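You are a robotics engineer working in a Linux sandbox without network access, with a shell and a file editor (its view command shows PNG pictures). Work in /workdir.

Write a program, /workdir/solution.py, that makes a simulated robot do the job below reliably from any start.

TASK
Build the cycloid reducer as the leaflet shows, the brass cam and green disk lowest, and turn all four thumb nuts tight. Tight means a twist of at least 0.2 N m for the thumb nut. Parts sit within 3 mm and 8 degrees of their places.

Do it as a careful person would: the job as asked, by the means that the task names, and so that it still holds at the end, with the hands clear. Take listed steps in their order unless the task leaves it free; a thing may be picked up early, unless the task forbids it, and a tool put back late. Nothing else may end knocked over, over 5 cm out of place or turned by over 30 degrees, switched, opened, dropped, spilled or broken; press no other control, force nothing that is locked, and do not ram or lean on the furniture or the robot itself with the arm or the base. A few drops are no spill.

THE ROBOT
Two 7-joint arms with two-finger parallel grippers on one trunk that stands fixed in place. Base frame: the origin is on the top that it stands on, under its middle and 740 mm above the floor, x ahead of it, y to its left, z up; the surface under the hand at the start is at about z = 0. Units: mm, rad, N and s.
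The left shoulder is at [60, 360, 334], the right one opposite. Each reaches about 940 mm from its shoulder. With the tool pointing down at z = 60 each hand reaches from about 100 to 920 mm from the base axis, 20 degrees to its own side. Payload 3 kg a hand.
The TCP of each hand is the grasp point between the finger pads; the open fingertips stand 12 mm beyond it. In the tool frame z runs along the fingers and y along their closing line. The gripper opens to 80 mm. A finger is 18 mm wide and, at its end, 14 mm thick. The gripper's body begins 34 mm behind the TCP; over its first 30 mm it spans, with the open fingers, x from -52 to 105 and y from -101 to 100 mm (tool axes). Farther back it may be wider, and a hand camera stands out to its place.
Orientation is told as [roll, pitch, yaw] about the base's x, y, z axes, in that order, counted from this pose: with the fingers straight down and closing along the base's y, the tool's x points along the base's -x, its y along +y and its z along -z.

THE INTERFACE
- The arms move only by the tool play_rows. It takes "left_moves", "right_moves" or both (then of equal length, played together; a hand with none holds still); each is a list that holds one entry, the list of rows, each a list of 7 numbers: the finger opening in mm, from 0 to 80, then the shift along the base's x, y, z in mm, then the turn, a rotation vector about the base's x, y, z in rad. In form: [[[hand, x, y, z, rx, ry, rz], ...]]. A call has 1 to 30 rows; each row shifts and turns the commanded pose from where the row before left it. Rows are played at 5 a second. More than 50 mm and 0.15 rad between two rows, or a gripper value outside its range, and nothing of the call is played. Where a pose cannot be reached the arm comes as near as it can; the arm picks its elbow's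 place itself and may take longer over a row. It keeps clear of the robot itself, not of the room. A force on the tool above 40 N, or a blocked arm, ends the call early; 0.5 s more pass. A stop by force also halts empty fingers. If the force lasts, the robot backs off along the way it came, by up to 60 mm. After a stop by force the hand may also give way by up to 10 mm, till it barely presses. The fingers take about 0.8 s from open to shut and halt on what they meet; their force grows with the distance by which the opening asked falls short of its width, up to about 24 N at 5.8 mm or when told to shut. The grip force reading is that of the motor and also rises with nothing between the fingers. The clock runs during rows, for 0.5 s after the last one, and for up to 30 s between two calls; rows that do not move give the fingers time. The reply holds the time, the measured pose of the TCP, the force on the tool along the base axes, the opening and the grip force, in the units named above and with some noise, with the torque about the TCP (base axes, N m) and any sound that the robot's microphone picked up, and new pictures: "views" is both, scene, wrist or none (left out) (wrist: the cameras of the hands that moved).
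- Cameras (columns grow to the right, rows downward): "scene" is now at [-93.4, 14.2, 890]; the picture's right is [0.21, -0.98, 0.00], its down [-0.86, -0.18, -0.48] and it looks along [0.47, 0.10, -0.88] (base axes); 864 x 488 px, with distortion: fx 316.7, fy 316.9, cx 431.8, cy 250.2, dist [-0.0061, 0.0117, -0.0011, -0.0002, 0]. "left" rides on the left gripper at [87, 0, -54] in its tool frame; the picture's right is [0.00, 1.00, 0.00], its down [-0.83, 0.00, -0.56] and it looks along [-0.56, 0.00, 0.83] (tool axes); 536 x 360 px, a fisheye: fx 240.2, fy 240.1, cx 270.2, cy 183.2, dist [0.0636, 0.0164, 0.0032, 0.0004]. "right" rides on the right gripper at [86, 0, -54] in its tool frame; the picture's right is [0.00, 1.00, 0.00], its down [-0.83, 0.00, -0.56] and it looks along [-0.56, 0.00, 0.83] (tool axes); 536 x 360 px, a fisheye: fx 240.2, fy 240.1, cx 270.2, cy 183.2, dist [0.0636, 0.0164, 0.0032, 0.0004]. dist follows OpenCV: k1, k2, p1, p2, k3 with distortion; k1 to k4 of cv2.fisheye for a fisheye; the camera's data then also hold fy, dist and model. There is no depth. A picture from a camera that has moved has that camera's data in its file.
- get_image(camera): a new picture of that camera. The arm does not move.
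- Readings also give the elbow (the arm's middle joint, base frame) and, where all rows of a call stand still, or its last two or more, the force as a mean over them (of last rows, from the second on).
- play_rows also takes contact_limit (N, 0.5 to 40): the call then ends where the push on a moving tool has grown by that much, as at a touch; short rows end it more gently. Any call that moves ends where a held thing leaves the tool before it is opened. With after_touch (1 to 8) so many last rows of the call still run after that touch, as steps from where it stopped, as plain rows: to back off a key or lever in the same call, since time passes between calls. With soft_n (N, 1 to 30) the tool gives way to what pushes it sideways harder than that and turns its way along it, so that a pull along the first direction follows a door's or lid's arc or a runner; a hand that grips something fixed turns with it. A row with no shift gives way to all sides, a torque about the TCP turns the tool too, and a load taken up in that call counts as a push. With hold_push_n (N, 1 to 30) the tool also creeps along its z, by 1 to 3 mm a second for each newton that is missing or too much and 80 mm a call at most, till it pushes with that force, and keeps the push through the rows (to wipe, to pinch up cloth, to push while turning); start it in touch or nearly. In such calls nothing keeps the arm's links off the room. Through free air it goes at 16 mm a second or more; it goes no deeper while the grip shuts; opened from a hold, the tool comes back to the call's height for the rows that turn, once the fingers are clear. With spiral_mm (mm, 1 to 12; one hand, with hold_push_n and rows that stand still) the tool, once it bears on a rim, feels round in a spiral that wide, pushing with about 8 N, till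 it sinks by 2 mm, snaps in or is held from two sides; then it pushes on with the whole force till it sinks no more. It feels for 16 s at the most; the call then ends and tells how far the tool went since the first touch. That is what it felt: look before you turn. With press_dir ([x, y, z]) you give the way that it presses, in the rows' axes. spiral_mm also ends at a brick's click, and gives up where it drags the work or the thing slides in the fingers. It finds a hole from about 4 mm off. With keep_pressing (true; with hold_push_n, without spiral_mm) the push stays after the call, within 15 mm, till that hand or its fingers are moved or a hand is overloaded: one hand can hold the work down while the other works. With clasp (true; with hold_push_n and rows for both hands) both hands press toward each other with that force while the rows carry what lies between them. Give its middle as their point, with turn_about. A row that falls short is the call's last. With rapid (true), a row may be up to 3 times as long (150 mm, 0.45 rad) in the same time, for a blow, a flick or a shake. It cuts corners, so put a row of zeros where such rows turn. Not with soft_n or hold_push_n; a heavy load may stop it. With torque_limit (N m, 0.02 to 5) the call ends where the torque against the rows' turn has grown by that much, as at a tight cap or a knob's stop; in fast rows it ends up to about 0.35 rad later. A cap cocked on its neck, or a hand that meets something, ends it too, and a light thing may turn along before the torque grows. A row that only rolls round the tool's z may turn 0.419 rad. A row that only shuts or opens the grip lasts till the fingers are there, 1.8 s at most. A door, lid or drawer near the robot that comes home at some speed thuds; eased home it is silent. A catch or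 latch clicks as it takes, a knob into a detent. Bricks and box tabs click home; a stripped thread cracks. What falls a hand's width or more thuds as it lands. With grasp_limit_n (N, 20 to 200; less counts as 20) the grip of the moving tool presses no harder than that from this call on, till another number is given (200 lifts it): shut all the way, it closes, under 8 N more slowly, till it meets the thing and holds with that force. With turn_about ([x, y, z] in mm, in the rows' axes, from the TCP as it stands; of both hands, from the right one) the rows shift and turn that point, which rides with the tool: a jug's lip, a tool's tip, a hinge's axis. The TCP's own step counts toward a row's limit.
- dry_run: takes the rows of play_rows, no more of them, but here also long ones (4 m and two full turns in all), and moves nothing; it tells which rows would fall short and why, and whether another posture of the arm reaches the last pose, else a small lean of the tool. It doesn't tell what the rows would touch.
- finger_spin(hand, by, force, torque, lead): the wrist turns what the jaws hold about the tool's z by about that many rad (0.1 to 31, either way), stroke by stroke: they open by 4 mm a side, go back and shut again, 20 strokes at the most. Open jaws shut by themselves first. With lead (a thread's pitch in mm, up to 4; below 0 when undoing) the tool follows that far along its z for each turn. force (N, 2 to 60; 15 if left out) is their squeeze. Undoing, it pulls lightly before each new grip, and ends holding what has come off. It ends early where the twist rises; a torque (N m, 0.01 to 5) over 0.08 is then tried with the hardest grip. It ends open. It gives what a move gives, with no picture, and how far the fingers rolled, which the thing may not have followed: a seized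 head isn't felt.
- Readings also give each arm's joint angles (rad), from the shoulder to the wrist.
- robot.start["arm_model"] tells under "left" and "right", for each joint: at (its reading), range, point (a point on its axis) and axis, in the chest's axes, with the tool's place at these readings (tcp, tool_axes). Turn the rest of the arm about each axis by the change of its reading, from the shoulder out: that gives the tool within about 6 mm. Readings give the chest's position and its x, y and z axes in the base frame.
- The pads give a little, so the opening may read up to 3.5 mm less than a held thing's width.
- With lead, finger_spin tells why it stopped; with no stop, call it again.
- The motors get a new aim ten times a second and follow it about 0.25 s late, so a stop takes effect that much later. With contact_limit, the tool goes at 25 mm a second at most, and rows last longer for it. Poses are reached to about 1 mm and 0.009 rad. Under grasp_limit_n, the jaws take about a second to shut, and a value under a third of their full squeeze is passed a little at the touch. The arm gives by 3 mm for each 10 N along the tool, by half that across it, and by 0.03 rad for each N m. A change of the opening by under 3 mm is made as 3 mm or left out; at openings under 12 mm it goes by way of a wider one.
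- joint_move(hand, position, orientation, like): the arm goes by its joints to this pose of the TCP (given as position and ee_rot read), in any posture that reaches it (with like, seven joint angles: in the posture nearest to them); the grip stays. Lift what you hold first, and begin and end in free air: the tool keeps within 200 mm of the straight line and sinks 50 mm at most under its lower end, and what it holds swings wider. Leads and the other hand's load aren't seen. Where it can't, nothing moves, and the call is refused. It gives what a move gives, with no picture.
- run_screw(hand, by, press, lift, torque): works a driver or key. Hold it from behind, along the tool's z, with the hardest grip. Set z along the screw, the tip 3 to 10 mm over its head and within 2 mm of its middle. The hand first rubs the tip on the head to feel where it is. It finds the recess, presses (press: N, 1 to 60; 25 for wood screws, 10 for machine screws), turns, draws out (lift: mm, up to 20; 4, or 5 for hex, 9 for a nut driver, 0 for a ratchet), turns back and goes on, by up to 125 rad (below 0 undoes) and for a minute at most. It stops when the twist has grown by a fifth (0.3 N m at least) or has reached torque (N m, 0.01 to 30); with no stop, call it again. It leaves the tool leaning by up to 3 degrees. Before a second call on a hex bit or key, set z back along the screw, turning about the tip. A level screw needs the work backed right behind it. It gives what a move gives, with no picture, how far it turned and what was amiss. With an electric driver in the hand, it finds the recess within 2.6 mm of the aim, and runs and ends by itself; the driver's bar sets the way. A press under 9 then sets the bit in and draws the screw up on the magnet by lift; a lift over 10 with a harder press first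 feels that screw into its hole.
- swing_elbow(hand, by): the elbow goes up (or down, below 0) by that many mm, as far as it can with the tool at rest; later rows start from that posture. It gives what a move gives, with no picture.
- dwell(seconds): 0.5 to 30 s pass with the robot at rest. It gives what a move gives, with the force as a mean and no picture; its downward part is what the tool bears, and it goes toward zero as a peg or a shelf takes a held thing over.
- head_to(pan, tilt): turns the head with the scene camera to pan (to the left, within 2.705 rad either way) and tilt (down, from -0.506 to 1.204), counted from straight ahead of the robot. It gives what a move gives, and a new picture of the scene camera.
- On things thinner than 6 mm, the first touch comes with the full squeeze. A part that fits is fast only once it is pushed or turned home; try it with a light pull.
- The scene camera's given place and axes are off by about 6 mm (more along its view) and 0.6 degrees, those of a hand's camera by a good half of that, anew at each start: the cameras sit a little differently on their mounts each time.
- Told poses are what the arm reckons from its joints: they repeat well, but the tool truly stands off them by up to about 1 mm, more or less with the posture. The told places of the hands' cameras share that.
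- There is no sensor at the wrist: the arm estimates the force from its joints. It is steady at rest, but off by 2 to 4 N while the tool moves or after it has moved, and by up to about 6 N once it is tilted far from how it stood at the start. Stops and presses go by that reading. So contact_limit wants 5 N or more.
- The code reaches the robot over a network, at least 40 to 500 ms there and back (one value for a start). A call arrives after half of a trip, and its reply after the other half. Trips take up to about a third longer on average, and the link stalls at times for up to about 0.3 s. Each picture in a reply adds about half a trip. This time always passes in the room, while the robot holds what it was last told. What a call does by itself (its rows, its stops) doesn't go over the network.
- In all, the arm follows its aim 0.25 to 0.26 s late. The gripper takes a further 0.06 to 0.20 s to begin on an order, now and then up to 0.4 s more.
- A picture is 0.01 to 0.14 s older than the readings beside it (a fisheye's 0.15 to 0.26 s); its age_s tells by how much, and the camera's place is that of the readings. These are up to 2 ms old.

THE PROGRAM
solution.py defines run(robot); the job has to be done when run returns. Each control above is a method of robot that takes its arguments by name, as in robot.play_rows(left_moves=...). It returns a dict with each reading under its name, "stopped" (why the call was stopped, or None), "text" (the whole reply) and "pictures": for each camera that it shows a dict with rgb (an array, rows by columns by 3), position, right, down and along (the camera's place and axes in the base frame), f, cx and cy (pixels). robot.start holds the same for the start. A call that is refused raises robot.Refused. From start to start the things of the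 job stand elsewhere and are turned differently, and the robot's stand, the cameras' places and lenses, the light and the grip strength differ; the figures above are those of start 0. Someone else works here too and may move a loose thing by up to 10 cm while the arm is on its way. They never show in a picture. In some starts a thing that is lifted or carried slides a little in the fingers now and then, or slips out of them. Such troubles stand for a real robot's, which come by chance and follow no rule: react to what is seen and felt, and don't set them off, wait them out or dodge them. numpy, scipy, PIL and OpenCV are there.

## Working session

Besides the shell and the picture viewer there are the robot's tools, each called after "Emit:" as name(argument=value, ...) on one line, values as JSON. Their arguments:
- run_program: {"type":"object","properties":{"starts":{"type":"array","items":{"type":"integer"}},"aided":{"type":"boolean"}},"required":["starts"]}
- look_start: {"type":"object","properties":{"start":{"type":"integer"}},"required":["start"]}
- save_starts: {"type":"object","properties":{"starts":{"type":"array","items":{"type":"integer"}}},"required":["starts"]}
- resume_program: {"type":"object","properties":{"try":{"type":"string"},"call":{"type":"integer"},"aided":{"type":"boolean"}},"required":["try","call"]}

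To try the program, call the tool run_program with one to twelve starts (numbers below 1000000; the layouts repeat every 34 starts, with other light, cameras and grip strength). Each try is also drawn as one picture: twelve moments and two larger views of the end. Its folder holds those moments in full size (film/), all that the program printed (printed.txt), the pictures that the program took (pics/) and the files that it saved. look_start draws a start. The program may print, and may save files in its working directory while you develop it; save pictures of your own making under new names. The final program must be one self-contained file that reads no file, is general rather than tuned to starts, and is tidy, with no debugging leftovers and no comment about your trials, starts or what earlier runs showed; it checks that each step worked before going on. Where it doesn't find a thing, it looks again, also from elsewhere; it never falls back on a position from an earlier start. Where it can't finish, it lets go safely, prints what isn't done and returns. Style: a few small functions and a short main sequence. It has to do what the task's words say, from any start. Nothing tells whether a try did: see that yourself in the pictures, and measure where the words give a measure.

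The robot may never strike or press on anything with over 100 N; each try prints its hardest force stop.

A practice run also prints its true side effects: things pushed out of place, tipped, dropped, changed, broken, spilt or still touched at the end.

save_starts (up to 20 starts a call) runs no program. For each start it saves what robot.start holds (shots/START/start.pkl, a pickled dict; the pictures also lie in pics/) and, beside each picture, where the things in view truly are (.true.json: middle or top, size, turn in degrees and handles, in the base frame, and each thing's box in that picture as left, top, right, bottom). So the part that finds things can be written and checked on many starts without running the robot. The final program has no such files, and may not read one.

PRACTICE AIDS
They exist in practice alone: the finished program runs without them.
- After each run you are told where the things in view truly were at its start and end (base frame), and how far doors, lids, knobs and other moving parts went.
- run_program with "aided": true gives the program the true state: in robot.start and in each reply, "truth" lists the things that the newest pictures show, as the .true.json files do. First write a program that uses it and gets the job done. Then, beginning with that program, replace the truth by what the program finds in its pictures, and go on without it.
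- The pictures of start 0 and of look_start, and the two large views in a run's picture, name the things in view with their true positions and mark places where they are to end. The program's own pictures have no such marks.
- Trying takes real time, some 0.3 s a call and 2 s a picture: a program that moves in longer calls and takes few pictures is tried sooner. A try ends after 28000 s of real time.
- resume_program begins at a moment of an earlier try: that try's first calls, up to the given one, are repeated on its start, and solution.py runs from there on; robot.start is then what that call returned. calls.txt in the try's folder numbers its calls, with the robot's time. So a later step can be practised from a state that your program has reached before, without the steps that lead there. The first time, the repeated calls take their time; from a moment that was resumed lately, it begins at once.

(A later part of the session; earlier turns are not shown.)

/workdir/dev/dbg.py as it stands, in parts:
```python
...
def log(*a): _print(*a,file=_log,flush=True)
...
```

```bash
cd /workdir
sed -n '2p;8p;20p;60p' /tmp/top.txt; cat > dev/lg.sh <<'E'
#!/bin/bash
# lg.sh RUN START pattern before after maxmatches
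grep -v "pic \|confirm<discover" /workdir/runs/$1_start$2/log.txt | grep -m ${6:-2} -B${4:-4} -A${5:-3} -- "$3" | sed 's/  */ /g' | cut -c1-${W:-230}
E
chmod +x dev/lg.sh; echo == 0; dev/lg.sh 037 0 FAILED 4 1 3; echo == 13;  dev/lg.sh 037 13 FAILED 5 1 3; echo == 25; dev/lg.sh 037 25 FAILED 4 1 2
```

```text
15/0 670/93 
15/0 15/0 4/0 3/0 188/0 15/0 4/0 3/0 252/2 15/0 4/0 3/0 253/2 15/0 4/0 3/0 228/0 15/0 4/0 3/0 165/1 15/0 4/0 3/0 180/1 15/0 4/0 3/0 165/1 15/0 4/0 3/0 165/1 
15/0 15/0 4/0 3/0 264/9 15/0 4/0 3/0 282/10 15/0 4/0 3/0 282/9 15/0 4/0 3/0 282/11 15/0 4/0 3/0 282/10 15/0 4/0 3/0 266/12 15/0 4/0 3/0 287/10 15/0 4/0 3/0 282/9 
15/0 15/0 4/0 3/0 310/8 15/0 4/0 3/0 312/7 
== 0
 joint_move right [-0.22, -0.579, 0.145, 2.039, 0.079, 1.677, -0.091] None
 fit confirm<grasp roller 0.08 [-0.1 -0.7 -0. 0. 0. 0. ] at [ 184. 184. 0.]
!! Trying again: the roller is gone.
 > install ROLLER call 98
 move FAILED <straighten r [ 184.7 185. 208.2] F [-0.1 0.5 -0.5] w 31.6 el 86 
 move FAILED <straighten r [ 184.7 185. 208.1] F [-0.2 0.5 -0.6] w 31.6 el 86 
 move FAILED <straighten r [ 184.7 185. 208.1] F [-0.2 0.4 -0.5] w 31.6 el 86 
 move FAILED <straighten r [ 184.7 185. 208.1] F [ 0. 0.5 -0.4] w 31.6 el 86 
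== 13
 best_of measure_base ? [0]/4
 < survey cpu 36
 > install ROLLER call 65
 > grasp right roller [ 400.4 -184.4 -0. ] polar [384.4 27. 23. -94.6 30.5 26. ] call 68
 fit confirm<notice roller 0.52 [-0.3 -0.2 0. -0. 0. -0. ] at [ 400. -184.4 0. ]
 move FAILED <grasp r [ 401.3 -185.2 85.1] F [ 0.6 -1.2 3.8] w 31.4 el 7 ol passed its limit at 40 N (the readings are from after the stop); the commanded pose is now the measured one
!! Trying again: the right hand did not get to its place.
--
 fit confirm<grasp roller 0.81 [ 0.8 0.3 0. 0. -0. -0. ] at [ 195. -226.4 0. ]
 fit confirm<grasp roller 0.73 [ 0.1 -0.1 0. -0. -0. -0. ] at [ 194.9 -226.5 0. ]
 feel_to [-0.5 0.6 0.4 -0.1 -0.1 0.2] l [ 194.2 -226.8 22.3] F [-0.8 -0.1 1.2] w 31.0 el 141 
 grip l [ 194.3 -226.8 22.4] F [-0.8 0. 1.3] w 17.2 el 141 
 fit inspect roller 0.93 [-1.1 -0.7 -0.4 -0.4 0.5 0. ] at [-4.1 -0.2 22.5]
 move FAILED <straighten l [ 193.9 -227.4 192.8] F [-0.4 -2.1 0.6] w 17.2 el 128 
!! Trying again: the left hand did not get to its place.
 > install ROLLER call 131
 move FAILED <straighten l [ 194. -227.4 192.6] F [-0.3 -2.1 0.6] w 17.2 el 128 
!! Trying again: the left hand did not get to its place.
== 25
 best_of check_seat roller [0]/9
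 fit check_seat roller 0.94 [ 0.1 0.2 -0.1 -0. -0.4 -0. ] at [ 269.8 11. 77.6]
 > install BRASS CAM call 249
 > grasp left brass cam [226.1 43.4 -0. ] polar [355.7 -62.7 17. -85.2 39.4 -33.3] call 251
 move FAILED <grasp l [ 239.4 11. 114.2] F [-3.3 1.6 4.4] w 43.0 el 78 ol passed its limit at 56 N (the readings are from after the stop); the commanded pose is now the measured one
!! Trying again: the left hand did not get to its place.
 > install BRASS CAM call 256
 > grasp left brass cam [226.1 43.4 -0. ] polar [355.7 -62.7 17. -85.2 39.4 -33.3] call 257
 move FAILED <grasp l [ 239.5 11.8 114.4] F [-2.7 0.2 2. ] w 43.0 el 78 ol passed its limit at 40 N (the readings are from after the stop); the commanded pose is now the measured one
!! Trying again: the left hand did not get to its place.
```

```bash
cd /workdir; wc -l dev/p*.py; cat dev/build.sh; cat dev/lg.sh
```

```text
  317 dev/p1_model.py
  247 dev/p2_vision.py
  134 dev/p3_hand.py
  154 dev/p4_plan.py
  455 dev/p5_bench.py
   18 dev/pads.py
 1325 total
#!/bin/bash
# usage: dev/build.sh [extra files]  -> solution.py
cd /workdir; cat dev/p[0-9]_*.py "$@" > solution.py; python3 -m py_compile solution.py
#!/bin/bash
# lg.sh RUN START pattern before after maxmatches
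grep -v "pic \|confirm<discover" /workdir/runs/$1_start$2/log.txt | grep -m ${6:-2} -B${4:-4} -A${5:-3} -- "$3" | sed 's/  */ /g' | cut -c1-${W:-230}
```

```bash
cd /workdir; cat dev/p1_model.py dev/p3_hand.py
```

```text
"""Builds the cycloid reducer of the leaflet with two arms. Lengths are in mm, poses are 4 x 4 matrices."""
from collections import Counter, namedtuple
from contextlib import suppress
from copy import copy
from functools import cached_property, lru_cache
from itertools import product

import cv2
import numpy as np
from numpy import cos, pi, sin
from numpy.linalg import inv, norm
from scipy.ndimage import label, maximum_filter
from scipy.optimize import least_squares
from scipy.spatial import cKDTree
from scipy.spatial.transform import Rotation


class Failed(Exception):
    """A step did not work out, but may at another go."""


class Stuck(Exception):
    """The job can't be finished."""


# ---------------------------------------------------------------- poses

def pose(x=0.0, y=0.0, z=0.0, yaw=0.0, pitch=0.0, roll=0.0):
    T = np.eye(4)
    T[:3, :3] = Rotation.from_euler("xyz", (roll, pitch, yaw)).as_matrix()
    T[:3, 3] = x, y, z
    return T


def motion(step):
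    """The pose that shifts by step[:3] and turns by the rotation vector step[3:]."""
    T = np.eye(4)
    T[:3, :3] = Rotation.from_rotvec(step[3:]).as_matrix()
    T[:3, 3] = step[:3]
    return T


def step_of(T):
    return np.r_[T[:3, 3], Rotation.from_matrix(T[:3, :3]).as_rotvec()]


def step_between(A, B):
    """Shift and turn from pose A to pose B, along the robot's axes."""
    return np.r_[B[:3, 3] - A[:3, 3], Rotation.from_matrix(B[:3, :3] @ A[:3, :3].T).as_rotvec()]


def apply(T, points):
    return points @ T[:3, :3].T + T[:3, 3]


def raised(T, height):
    return pose(z=height) @ T


def yaw_of(T):
    return np.arctan2(T[1, 0], T[0, 0])


def apart(A, B):
    """Distance of two poses as seen from above."""
    return norm(A[:2, 3] - B[:2, 3])


def unit(vector):
    return vector / norm(vector)


def wrap(angle, period=2 * pi):
    return (angle + period / 2) % period - period / 2


def grid(*axes):
    return np.stack(np.meshgrid(*axes, indexing="ij"), -1).reshape(-1, len(axes))


DOWN = np.diag([-1.0, 1.0, -1.0, 1.0])  # the tool's axes with the fingers straight down


# ---------------------------------------------------------------- shapes
# A plane figure is a function of (x, y): the distance to its outline, below zero inside.

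def disc(radius, x0=0.0):
    return lambda x, y: np.hypot(x - x0, y) - radius


def slab(half_x, half_y, corner=0.0, x0=0.0):
    def figure(x, y):
        a, b = abs(x - x0) - half_x + corner, abs(y) - half_y + corner
        return np.hypot(np.maximum(a, 0), np.maximum(b, 0)) + np.minimum(np.maximum(a, b), 0) - corner
    return figure


def around(count, figure, phase=0.0):
    """The figure repeated count times round the origin."""
    def repeated(x, y):
        radius, angle = np.hypot(x, y), wrap(np.arctan2(y, x) - phase, 2 * pi / count)
        return figure(radius * cos(angle), radius * sin(angle))
    return repeated


def lobes(mean, *heights, count, phase=0.0):
    def figure(x, y):
        angle = count * (np.arctan2(y, x) - phase)
        return np.hypot(x, y) - mean - sum(h * cos((k + 1) * angle) for k, h in enumerate(heights))
    return figure


def union(*figures):
    return lambda x, y: np.minimum.reduce([f(x, y) for f in figures])


def cut(figure, *holes):
    return lambda x, y: np.maximum(figure(x, y), -union(*holes)(x, y))


def keyed(radius, flat, x0=0.0, side=1):
    """A circle with a flat on its +x (side 1) or -x (side -1) side."""
    return lambda x, y: np.maximum(np.hypot(x - x0, y) - radius, side * (x - x0) - flat)


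@lru_cache(None)
def outline(figure, radius):
    """Points about 1 mm apart on the figure's outline, their normals and the index of each one's successor."""
    line = np.arange(-radius - 1, radius + 1, 0.25)
    inside = (figure(line[None], line[:, None]) < 0).astype(np.uint8)
    loops = [line[c[::4, 0]] for c in cv2.findContours(inside, cv2.RETR_LIST, cv2.CHAIN_APPROX_NONE)[0]]
    starts = np.cumsum([0] + [len(loop) for loop in loops])
    successor = np.concatenate([np.roll(np.arange(a, b), -1) for a, b in zip(starts, starts[1:])])
    xy = np.vstack(loops)
    for _ in range(3):
        value = figure(*xy.T)
        slope = np.stack([figure(*(xy + d).T) - figure(*(xy - d).T) for d in np.eye(2) * 0.01], 1) / 0.02
        xy = xy - slope * (value / np.maximum((slope ** 2).sum(1), 0.25))[:, None]
    return xy, slope / np.maximum(norm(slope, axis=1, keepdims=True), 1e-6), successor


Layer = namedtuple("Layer", "figure bottom top upper_chamfer lower_chamfer", defaults=(0, 0))


class Shape:
    """A stack of layers that looks the same after a turn by `period` (0: after any turn)."""

    def __init__(self, radius, period, *layers, face=0):
        self.radius, self.period, self.layers = radius, period, [Layer(*layer) for layer in layers]
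        self.height, self.face, self.turn = max(layer.top for layer in self.layers), self.layers[face], np.eye(4)

    def hides(self, points, eye):
        """Which of the points cannot be seen from the eye through this shape."""
        distance = norm(eye - points, axis=1)
        rays = (eye - points) / distance[:, None]
        rise = np.where(abs(rays[:, 2]) < 1e-6, 1e-6, rays[:, 2])
        hidden = np.zeros(len(points), bool)
        for figure, z0, z1, upper, lower in self.layers:
            a, b = np.sort([np.clip((z - points[:, 2]) / rise, 0, distance) for z in (z0 + 0.1, z1 - 0.1)], 0)
            along = a[:, None] + np.minimum(b - a, 100 + z1 - z0)[:, None] * np.linspace(0, 1, 12)
            x, y, z = (points[:, k, None] + along * rays[:, k, None] for k in range(3))
            inset = np.maximum(np.maximum(upper - z1 + z, lower - z + z0), 0)
            hidden |= (a != b) & ((figure(x, y) + inset).min(1) < -0.15)
        return hidden

    def edges(self, eye):
        """Points and tangents of the edges that face the eye."""
        points, tangents = [], []
        for figure, z0, z1, upper, lower in self.layers:
            xy, normal, successor = outline(figure, self.radius)
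            wall, over, under = ((eye[:2] - xy) * normal).sum(1), eye[2] - z1, z0 - eye[2]
            tall = wall * (z1 - z0) > 1.2e-2 * (((eye[:2] - xy) ** 2).sum(1) + over ** 2)
            rings = [(upper, z1, (wall < 0) | tall | (upper > 0) if over > 0 else wall + over * (upper > 0) > 0),
                     (lower, z0, (under > 0) | (wall + under * (lower > 0) > 0))]
            rings += [(0, z1 - upper, (wall + over > 0) & ((wall < 0) | tall))] * bool(upper)
            rings += [(0, z0 + lower, wall > 0)] * bool(lower)
            for inset, z, seen in rings:
                points.append(np.c_[xy - inset * normal, 0 * wall + z][seen])
                tangents.append(np.c_[-normal[:, 1], normal[:, 0], 0 * wall][seen])
            for corner in xy[(wall > 0) != (wall[successor] > 0)]:
                points.append(grid(corner[:1], corner[1:], np.arange(z0 + 2, z1 - 1.5)))
                tangents.append(np.tile([0.0, 0.0, 1.0], (len(points[-1]), 1)))
        return np.vstack(points), np.vstack(tangents)

    @cached_property
    def surface(self):
        """Points a few mm apart on the walls and top faces."""
        points = []
        for figure, z0, z1, _, _ in self.layers:
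            rim = outline(figure, self.radius)[0][::2 + self.radius // 50]
            face = grid(*[np.arange(-self.radius, self.radius, 7.0)] * 2)
            face = face[figure(*face.T) < 0]
            points += [np.c_[rim, np.full(len(rim), z)] for z in np.linspace(z1, z0, 2 + int(z1 - z0) // 12)]
            points.append(np.c_[face, np.full(len(face), z1)])
        return np.vstack(points)

    @cached_property
    def core(self):
        """Points just inside the outline of the face, at half its height."""
        rim, normal, _ = outline(self.face.figure, self.radius)
        return np.c_[rim - 2 * normal, np.full(len(rim), (self.face.bottom + self.face.top) / 2)]

    def turns(self, step):
        """Angles about a step apart that cover all the ways in which the shape can look."""
        return np.linspace(-self.period / 2, self.period / 2, int(self.period / step) + 1, endpoint=False)

    def equivalents(self, T):
        """The poses in which the shape looks as it does at T."""
        count = round(2 * pi / self.period) if self.period else 32
        return [T @ pose(yaw=2 * pi * k / count) for k in range(count)]


class Tipped(Shape):
    """A shape that is tipped over into the pose `turn`; its layers tell roughly how it looks from above."""

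    def __init__(self, shape, turn, radius, period, *layers):
        super().__init__(radius, period, *layers)
        self.shape, self.turn, self.surface = shape, turn, apply(turn, shape.surface)
        self.height = self.surface[:, 2].max()

    def hides(self, points, eye):
        return self.shape.hides(apply(inv(self.turn), points), apply(inv(self.turn), eye))

    def edges(self, eye):
        points, tangents = self.shape.edges(apply(inv(self.turn), eye))
        return apply(self.turn, points), tangents @ self.turn[:3, :3].T


PLATE_TOP, RING_RADIUS, POST_RADIUS, THROW, LAYER = 78.0, 56.0, 80.6, 3.0, 9.0
LOBE = 2 * pi / 7


def cam_shape(flat_side):
    """A cam; its x axis points from the bore to its middle."""
    return Shape(15, 2 * pi, (cut(disc(14.7), keyed(5.25, 3.5, -THROW, flat_side)), 0, LAYER))


def disk_shape(lobe_phase):
    """A lobed disk; its x axis points at one of the seven holes."""
    rim = lobes(46.3, 2.9, -0.2, count=7, phase=lobe_phase)
    return Shape(50, LOBE, (cut(rim, disc(15.2), around(7, disc(9.3, 29))), 0, LAYER))


def rack_pegs(x, y):
    return np.hypot(abs(abs(x) - 49.6) - 24.8, abs(y) - 25.8) - 3


BASE = Shape(100, pi / 2,
             (slab(69.3, 69.3, 12), 70, PLATE_TOP),
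             (around(8, disc(3.9, RING_RADIUS)), PLATE_TOP, 100.5, 1.5),
             (around(4, disc(6.4, POST_RADIUS), pi / 4), PLATE_TOP, 102.3),
             (around(4, disc(2.85, POST_RADIUS), pi / 4), 102.3, 123.5))
SHAFT = Shape(6, 2 * pi, (lambda x, y: keyed(4.95, 3.1)(y, x), PLATE_TOP, 94.5, 1.1))  # its flat faces +y
ROLLER = Shape(9, 0, (cut(disc(9), disc(4.25)), 0, 22, 1.05, 1.05))

SHAPES = {
    "roller": ROLLER,
    "lying roller": Tipped(ROLLER, pose(-11, 0, 9, pitch=pi / 2), 14, pi, (slab(11, 9.5), 0, 12)),
    "brass cam": cam_shape(-1),
    "green disk": disk_shape(LOBE / 2),
    "steel cam": cam_shape(1),
    "yellow disk": disk_shape(0),
    "flange": Shape(37, LOBE, (around(7, disc(5.95, 29)), 0, 16.5, 0, 1.5), (disc(36.9), 16.5, 22, 0.7),
                    (disc(19.9), 22, 49.5, 2), face=1),
    "bearing": Shape(26, 0, (cut(disc(25.7), disc(20.35)), 0, 12, 1.35)),
    "cover": Shape(90, pi / 2, (cut(union(disc(35.65), around(4, slab(64.25, 8.8, 8.8)),
                                          around(4, slab(88.8, 8.8, 8.8), pi / 4)),
                                    disc(26.5), around(4, disc(3.5, POST_RADIUS), pi / 4)), 0, 7.7)),
    "nut": Shape(13, pi / 5, (cut(lobes(12.35, 0.45, count=10), disc(3.3)), 0, 12)),
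    "rack": Shape(112, pi, (slab(98.7, 49.5), 0, 6), (rack_pegs, 6, 14)),
    "leaflet": Tipped(Shape(212, pi, (slab(148.5, 210), -1, 0)), pose(pitch=-pi / 3) @ pose(148.5), 212, 0.8,
                      (slab(4, 210, 0, 4), 0, 6), (slab(150, 210, 0, 150), 0, 257)),
    "base": Shape(100, pi, (slab(62, 84), 0, 8), (slab(52, 55), 8, 70), *BASE.layers, *SHAFT.layers),
    "mast": Shape(95, 0, (disc(48), 0, 46), (disc(33), 46, 85), (slab(81, 25, 5, -9), 85, 102), (disc(21, -3), 102, 400)),
    "arm": Shape(160, 0, (slab(95, 98, 20, -60), 0, 20), (disc(72), 0, 55), (disc(62), 55, 400)),
}

# Hue (degrees), saturation and brightness (the table's is 110), each from and to.
WHITE, GREY = (0, 360, 0, 0.28, 80, 999), (0, 360, 0, 0.35, 0, 999)
YELLOW, TABLE = (31, 62, 0.22, 1, 55, 999), (8, 33, 0.25, 0.62, 30, 999)
PAINTS = {
    "roller": WHITE, "lying roller": WHITE, "leaflet": WHITE, "brass cam": YELLOW, "yellow disk": YELLOW,
    "steel cam": (0, 360, 0, 0.22, 55, 999), "green disk": (110, 170, 0.25, 1, 30, 999),
    "flange": (195, 240, 0.4, 1, 20, 999), "bearing": (0, 360, 0, 0.3, 0, 999), "cover": (-15, 12, 0.45, 1, 60, 999),
    "nut": (0, 360, 0, 0.28, 0, 85), "rack": (0, 360, 0, 0.2, 80, 999),
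}


class Thing:
    """Something of a known kind at a pose."""

    def __init__(self, kind, T):
        self.kind, self.pose, self.shape, self.part = kind, T, SHAPES[kind], kind.replace("lying ", "")

    @property
    def points(self):
        return apply(self.pose, self.shape.surface)

    def floor(self, T):
        """The height of the highest face of this thing that lies below the pose T."""
        x, y, z = apply(inv(self.pose), T[:3, 3])
        return max([0] + [self.pose[2, 3] + top for figure, _, top, _, _ in self.shape.layers if top < z and figure(x, y) < 0])

    def clashes(self, other):
        """Tells whether the other thing would reach into this one."""
        x, y, z = apply(inv(self.pose) @ other.pose, other.shape.core).T
        return any(((figure(x, y) < -1) & (bottom < z) & (z < top)).any() for figure, bottom, top, _, _ in self.shape.layers)


def hand_boxes(width):
    """The hand as boxes (lower corner, upper corner) in the tool frame; the first four are the fingers."""
    w = width / 2
    return np.array([[(-9, w, -6), (9, w + 14, 12)], [(-9, -w - 14, -6), (9, -w, 12)],
                     [(-11, w + 5, -35), (11, w + 26, -6)], [(-11, -w - 26, -35), (11, -w - 5, -6)],
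                     [(-21, -103, -135), (21, 103, -34)], [(-53, -17, -82), (-21, 17, -44)],
                     [(72, -16, -84), (112, 16, -47)], [(21, -8, -100), (72, 8, -68)],
                     [(-44, -32, -300), (44, 32, -90)]], float)


# ---------------------------------------------------------------- moving

def rows_along(poses, width, pace):
    """Rows that lead through the poses, each at most pace mm long."""
    rows = []
    for A, B in zip(poses, poses[1:]):
        step = step_between(A, B)
        count = int(max(1, np.ceil(norm(step[:3]) / pace), np.ceil(norm(step[3:]) / 0.14)))
        rows += [[float(width), *(step / count).tolist()]] * count
    return rows


class Hand:
    """One arm with its gripper and camera. `goal` is its commanded pose, `load` what it holds, in the tool frame."""

    def __init__(self, robot, side):
        self.robot, self.side, self.reading, self.aim = robot, side, robot.start, 80.0
        self.load, self.load_views = None, []
        model = robot.start["arm_model"][side]
        tool = pose(*np.add(model["tcp"], robot.start["chest position"]))
        tool[:3, :3] = np.transpose(model["tool_axes"])
        self.told_mount = inv(tool) @ camera_pose(robot.start["pictures"][side])
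        self.mount, self.goal = self.told_mount.copy(), self.tool
        self.shoulder = np.array(model["point"][0][:2])
        self.easy_twist = -np.mean(model["range"][6]) * round(np.dot(model["axis"][6], tool[:3, 2]))
        self.home = pose(420, self.shoulder[1], 560) @ DOWN

    @property
    def tool(self):
        return pose(*self.read("position"), *self.read("ee_rot")[::-1]) @ DOWN

    @property
    def width(self):
        return self.read("gripper_width")

    def read(self, name):
        return self.reading[f"{self.side}_{name}"]

    def play(self, rows, **options):
        """Plays the rows; tells why they were stopped, if they were."""
        for first in range(0, len(rows), 30):
            self.reading = self.robot.play_rows(**{f"{self.side}_moves": [rows[first:first + 30]]}, **options)
            stopped = self.reading["stopped"]
            if self.load and (self.width < 5 or "left the tool" in (stopped or "")):
                self.goal, self.load = self.tool, None
                raise Failed("the part slipped out of the fingers")
            if stopped:
                return stopped
        return None

    def rest(self, count):
        return [[float(self.aim), 0, 0, 0, 0, 0, 0]] * count

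    def move(self, *poses, pace=40.0):
        """Moves through the poses in free air."""
        stopped = self.play(rows_along([self.goal, *poses], self.aim, pace) + self.rest(1))
        error = step_between(poses[-1], self.tool)
        if stopped or norm(error[:3]) > 5 or norm(error[3:]) > 0.05:
            self.goal = self.tool
            raise Failed(f"the {self.side} hand did not get to its place")
        self.goal = poses[-1]

    def feel_to(self, goal, pace, force):
        """Moves straight to the goal, or until it touches something."""
        line = unit(step_between(self.goal, goal)[:3])
        stopped = self.play(rows_along([self.goal, goal], self.aim, pace) + self.rest(1), contact_limit=force)
        self.goal = pose(*line * (line @ step_between(goal, self.tool)[:3])) @ goal if stopped else goal

    def press_in(self, force):
        """Pushes down and feels round for the hole."""
        self.play(self.rest(2), hold_push_n=force, spiral_mm=2, press_dir=[0, 0, -1])
        self.goal = self.tool

    def grip(self, width):
        self.aim = width
        self.play(self.rest(4))

    def spin(self, angle, torque):
        """Screws on what is between the fingers; tells whether the twist rose to the torque."""
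        self.reading = self.robot.finger_spin(hand=self.side, by=angle, force=15, torque=torque, lead=NUT_PITCH)
        self.goal, self.aim = self.tool, self.width
        return "torque" in (self.reading["stopped"] or "")

    def look(self):
        self.play(self.rest(2), views="wrist")
        return View(self.reading["pictures"][self.side], self)

    def reaches(self, poses):
        """Asks the robot whether the arm could follow these poses."""
        poses = [self.goal, *poses[::-1][::1 + len(poses) // 28][::-1]]
        rows = [[float(self.aim), *step_between(A, B).tolist()] for A, B in zip(poses, poses[1:])]
        return "fall short" not in self.robot.dry_run(**{f"{self.side}_moves": [rows]})["text"]

    def straighten(self):
        """Brings an elbow that has wandered sideways back over the line from shoulder to wrist."""
        joints = np.array(self.read("joint angles"))
        if norm(self.read("elbow") - arm_line(self, self.tool)[0][-1]) > 80:
            self.move(above(self, self.goal, max(0, 260 - self.goal[2, 3])))
            with suppress(self.robot.Refused):
                self.reading = self.robot.joint_move(
                    hand=self.side, position=list(self.read("position")), orientation=list(self.read("ee_rot")),
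                    like=(joints + (joints[2], 0, -joints[2], 0, -joints[4], 0, 0)).tolist())
                self.goal = self.tool


def calibrate(hand, views, base):
    """Finds how the camera truly sits on the hand from its pads and views of the base; gives the base's pose."""
    shifts = [pose(*shift) for shift in grid(*[np.linspace(-10, 10, 17)] * 3)]
    support = sum(edge_support(v, *pad_edges(v.width), v.tool @ shifts, 1.5) for v in views[:2])
    hand.mount = inv(shifts[int(np.argmax(support))]) @ hand.mount
    sightings = []
    for view in views:
        base = best_pose(BASE, nearby(base, 12, 2, 0.09, 0.03), [view], blur=2)
        found, match = fit(BASE, base, [view], (5, 5, 5, 0.03, 0.03, 0.05), reaches=(7, 6, 5, 4, 3, 2, 1.5, 1.5))
        if match > 0.6:
            sightings.append((view.tool, inv(view.pose) @ found))
    if len(sightings) < 2:
        raise Failed("the base is not seen clearly")
    for reach in (5, 3, 2, 2):
        terms = [edge_terms(v, *pad_edges(v.width), v.tool, reach) for v in views]
        stiffness = np.mean([t[0] for t in terms], 0) + 0.01 * np.eye(6)
        by_pads = np.linalg.solve(stiffness, np.mean([t[1] for t in terms], 0))

        def errors(x):
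            mount, placed = inv(motion(x[:6])) @ hand.mount, base @ pose(*x[6:])
            steps = [step_of(inv(placed) @ tool @ mount @ seen) for tool, seen in sightings]
            return np.r_[np.ravel(steps / np.array([0.4, 0.4, 0.4, 0.0015, 0.0015, 0.001])),
                         np.linalg.cholesky(stiffness).T @ (x[:6] - by_pads)]

        x = least_squares(errors, np.zeros(10), loss="soft_l1", x_scale="jac").x
        hand.mount, base = inv(motion(x[:6])) @ hand.mount, base @ pose(*x[6:])
    return base
```

```bash
cd /workdir; cat dev/p4_plan.py
```

```text
# ---------------------------------------------------------------- keeping clear

def polar(hand, tool):
    """A tool pose as radius, bearing and height about the arm's foot, the wrist's twist and the lean."""
    x, y = tool[:2, 3] - hand.shoulder
    bearing = np.arctan2(y, x)
    R = np.array([[cos(bearing), sin(bearing), 0], [-sin(bearing), cos(bearing), 0], [0, 0, 1]]) @ (tool @ DOWN)[:3, :3]
    twist = np.arctan2(R[1, 0] - R[0, 1], R[0, 0] + R[1, 1]) - hand.easy_twist
    lean = np.array([-R[1, 2], R[0, 2]]) / np.sinc(np.arccos(min(R[2, 2], 1)) / pi)
    return np.array([np.hypot(x, y), bearing, tool[2, 3], wrap(twist), *lean])


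def from_polar(hand, radius, bearing, z, twist, lean_x=0.0, lean_y=0.0):
    return (pose(*hand.shoulder, yaw=bearing) @ motion(np.array([radius, 0, z, lean_x, lean_y, 0]))
            @ pose(yaw=twist + hand.easy_twist) @ DOWN)


def arm_line(hand, tool):
    """Points along the arm from the top of the hand to the elbow, and how far the wrist is from the shoulder."""
    shoulder, top = np.array([*hand.shoulder, 334]), tool[:3, 3] - 207 * tool[:3, 2]
    inward = (shoulder - top) * (1, 1, 0)
    wrist = top + 88 * unit(inward - (inward @ tool[:3, 2]) * tool[:3, 2])
    stretch, ahead = norm(wrist - shoulder), unit(wrist - shoulder)
    along = np.clip((327 ** 2 - 393 ** 2 + stretch ** 2) / (2 * stretch), -327, 327)
    elbow = shoulder + along * ahead + np.sqrt(327 ** 2 - along ** 2) * unit((0, 0, 1) - ahead[2] * ahead)
    return np.vstack([top, np.linspace(wrist, elbow, 6)]), stretch


def above(hand, tool, height):
    """The pose so much higher, and farther from the arm's foot where the elbow would else fold too far."""
    tool, outward = raised(tool, height), pose(*2 * unit(tool[:2, 3] - hand.shoulder))
    while arm_line(hand, tool)[1] < 250:
        tool = outward @ tool
    return tool


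def viewpoint(hand, target, distance, twist, lean):
    """The tool pose from which the hand's camera looks at the target point."""
    turned = from_polar(hand, 0, np.arctan2(*(target[:2] - hand.shoulder)[::-1]), 0, twist, 0, lean)
    return pose(*(target - apply(turned @ hand.mount, np.array([0, 0, distance])))) @ turned


class Room:
    """What the arms keep clear of: things, the table, and the walls beyond it (at an x) and to its right (at a y)."""

    def __init__(self, things, walls):
        self.points, self.walls = np.vstack([thing.points for thing in things]), walls
        self.tall = cKDTree(self.points[self.points[:, 2] > 60])

    def clearance(self, hand, tool, boxes):
        """The least distance (up to 20) of the arm and of the boxes in the tool frame from anything."""
        reach = boxes[:, :, None] * tool[:3, :3]
        low, high, arm = reach.min(1).sum(-1) + tool[:3, 3], reach.max(1).sum(-1) + tool[:3, 3], arm_line(hand, tool)[0]
        least = min(20, low[4:, 2].min(), self.tall.query(arm, distance_upper_bound=80)[0].min() - 55,
                    self.walls[0] - max(high[:, 0].max(), arm[:, 0].max() + 70),
                    min(low[:, 1].min(), arm[:, 1].min() - 70) - self.walls[1])
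        local = (self.points - tool[:3, 3]) @ tool[:3, :3]
        local = local[((local > boxes[:, 0].min(0) - 20) & (local < boxes[:, 1].max(0) + 20)).all(1)][:, None]
        beyond = np.maximum(boxes[:, 0] - local, local - boxes[:, 1])
        return (norm(np.maximum(beyond, 0), axis=2) + np.minimum(beyond.max(2), 0)).min(initial=least)

    def strain(self, hand, tool, width, rise=0):
        """How awkward it is to come down by `rise` to the pose: infinite where the arm can't or has no room."""
        stretches = [arm_line(hand, raised(tool, height))[1] for height in (0, rise)]
        twist = abs(polar(hand, tool)[3])
        if min(stretches) < 243 or max(stretches) > 705 or twist > 2.6:
            return np.inf
        room = self.clearance(hand, tool, hand_boxes(width))
        if room > 1:
            room = min(room, self.clearance(hand, above(hand, tool, rise + 25), hand_boxes(width)))
        awkward = max(0, 7 - room) + max(0, 300 - min(stretches), max(stretches) - 620) / 20 + twist / 2
        return awkward if room > 1 else np.inf

    def route(self, hand, goal):
        """Poses that lead round the arm's foot to the goal, higher up or farther ahead where something is in the way."""
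        boxes = hand_boxes(max(hand.aim, hand.width))
        if hand.load:
            boxes = np.vstack([boxes, [(hand.load.points.min(0), hand.load.points.max(0))]])
        ends = np.array([polar(hand, hand.goal), polar(hand, goal)])
        count = int(np.max(abs(ends[1] - ends[0]) / (45, 45 / ends[:, 0].max(), 45, 0.13, 0.13, 0.13))) + 2
        for bulge in (0, 60, 120, 200):
            way = [pose(bulge * sin(pi * k / (count - 1))) @ from_polar(hand, *place)
                   for k, place in enumerate(np.linspace(*ends, count))]
            lifts = [next((lift for lift in range(0, 300, 15) if self.clearance(hand, above(hand, T, lift), boxes) > 15),
                          None) for T in way]
            if None not in lifts[1:-1]:
                lifts = maximum_filter([lift or 0 for lift in lifts], 3)
                return [above(hand, T, lift) for T, lift in zip(way, lifts)] + [goal]
        return None


# ---------------------------------------------------------------- grips and seats

# Where the jaws close (in the part's frame), how they may lean, how far down the part they reach, its width there.
Grip = namedtuple("Grip", "sites pitches depth width opening")
KEYED = ("brass cam", "steel cam", "flange")  # round to grip, but not to seat
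LEANS, MORE_LEANS = (0, 0.25, -0.25, 0.5, -0.45, 0.7, 0.9), np.arange(-0.48, 1.0, 0.12)


def round_grips(kind, depth, width):
    sites = [pose(yaw=yaw) for yaw in np.arange(0, SHAPES[kind].period or 0.1, 0.2)]
    cramped = [pose(yaw=yaw) @ pose(shift) for yaw in (0, 0.1) for shift in (0, 3, -3, 5.5, -5.5)]
    return [Grip(sites, LEANS, depth, width, width + 13), Grip(cramped, MORE_LEANS, depth, width, width + 8)]


def wall_grips(lobe):
    """One finger in a disk's bore, the other on a lobe of its rim."""
    sites = [pose(yaw=lobe) @ pose(30.6, yaw=yaw) for yaw in (pi / 2, -pi / 2)]
    return [Grip(sites, (0,), 4, 36, 46), Grip(sites, (0.4, -0.4, 0.55, 0.7, 0.85), 7, 36.3, 46)]


# The first grip of a kind is for seating it; the others get it out of cramped places.
GRIPS = {
    "roller": round_grips("roller", 14, 18),
    "lying roller": [Grip([pose(3)], (0, 0.3, -0.3, 0.6, 0.87), 16.5, 18, 31),
                     Grip([pose(x) for x in (0, 4, -4)], MORE_LEANS, 13.5, 18, 28),
                     Grip([pose(yaw=pi / 2)], MORE_LEANS, 14, 22, 32)],
    "brass cam": round_grips("brass cam", 6.5, 30), "steel cam": round_grips("steel cam", 6.5, 30),
    "green disk": wall_grips(LOBE / 2), "yellow disk": wall_grips(0),
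    "flange": round_grips("flange", 18, 40), "bearing": round_grips("bearing", 9, 52),
    "cover": [Grip([pose(51), pose(51, yaw=pi)], (0, 0.25, -0.25, 0.5), 6.5, 17, 26)],
    "nut": round_grips("nut", 9.5, 26),
}


def hold(kind, site, pitch, depth):
    """The part's pose in the tool frame when the hand takes it at the site, leaning by pitch about its closing line."""
    turned = pose(pitch=pitch) @ DOWN
    pad = apply(turned, grid(np.linspace(-9, 9, 19), [0], np.linspace(-5, 12, 18)))
    lowest = pad[:, 2].min()
    middle = pad[pad[:, 2] < lowest + depth, 0].mean()
    return inv(site @ pose(-middle, 0, SHAPES[kind].height - depth - lowest) @ turned)


# Places in the base's frame; the height above them at which a part is free, the opening that lets it go, and the
# height at which that is done, where the fingers have no room lower down.
Seat = namedtuple("Seat", "places free opening drop", defaults=(0,))
DISK_TURN = pi / 14  # the disks mesh with the rollers at this turn while the brass cam points along -y
NUT_START, NUT_DOWN, NUT_PITCH = 116.5, 110.0, 1.0
TIGHT = 0.2  # N m
SEATS = {
    "roller": Seat([pose(yaw=k * pi / 4) @ pose(RING_RADIUS, 0, PLATE_TOP) for k in range(8)], 25, 25, 2),
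    "brass cam": Seat([pose(0, -THROW, PLATE_TOP, -pi / 2)], 20, 40),
    "green disk": Seat([pose(0, -THROW, PLATE_TOP, DISK_TURN)], 25, 42, 14),
    "steel cam": Seat([pose(0, THROW, PLATE_TOP + LAYER, pi / 2)], 14, 38),
    "yellow disk": Seat([pose(0, THROW, PLATE_TOP + LAYER, DISK_TURN)], 16, 42, 6),
    "flange": Seat([pose(0, 0, 80, DISK_TURN)], 24, 52),
    "bearing": Seat([pose(0, 0, 102)], 31, 62),
    "cover": Seat([pose(0, 0, 102.5)], 29, 26),
    "nut": Seat([pose(yaw=(k + 0.5) * pi / 2) @ pose(POST_RADIUS, 0, NUT_START) for k in range(4)], 11, 38),
}
ORDER = [part for part, seat in SEATS.items() for _ in seat.places]
```

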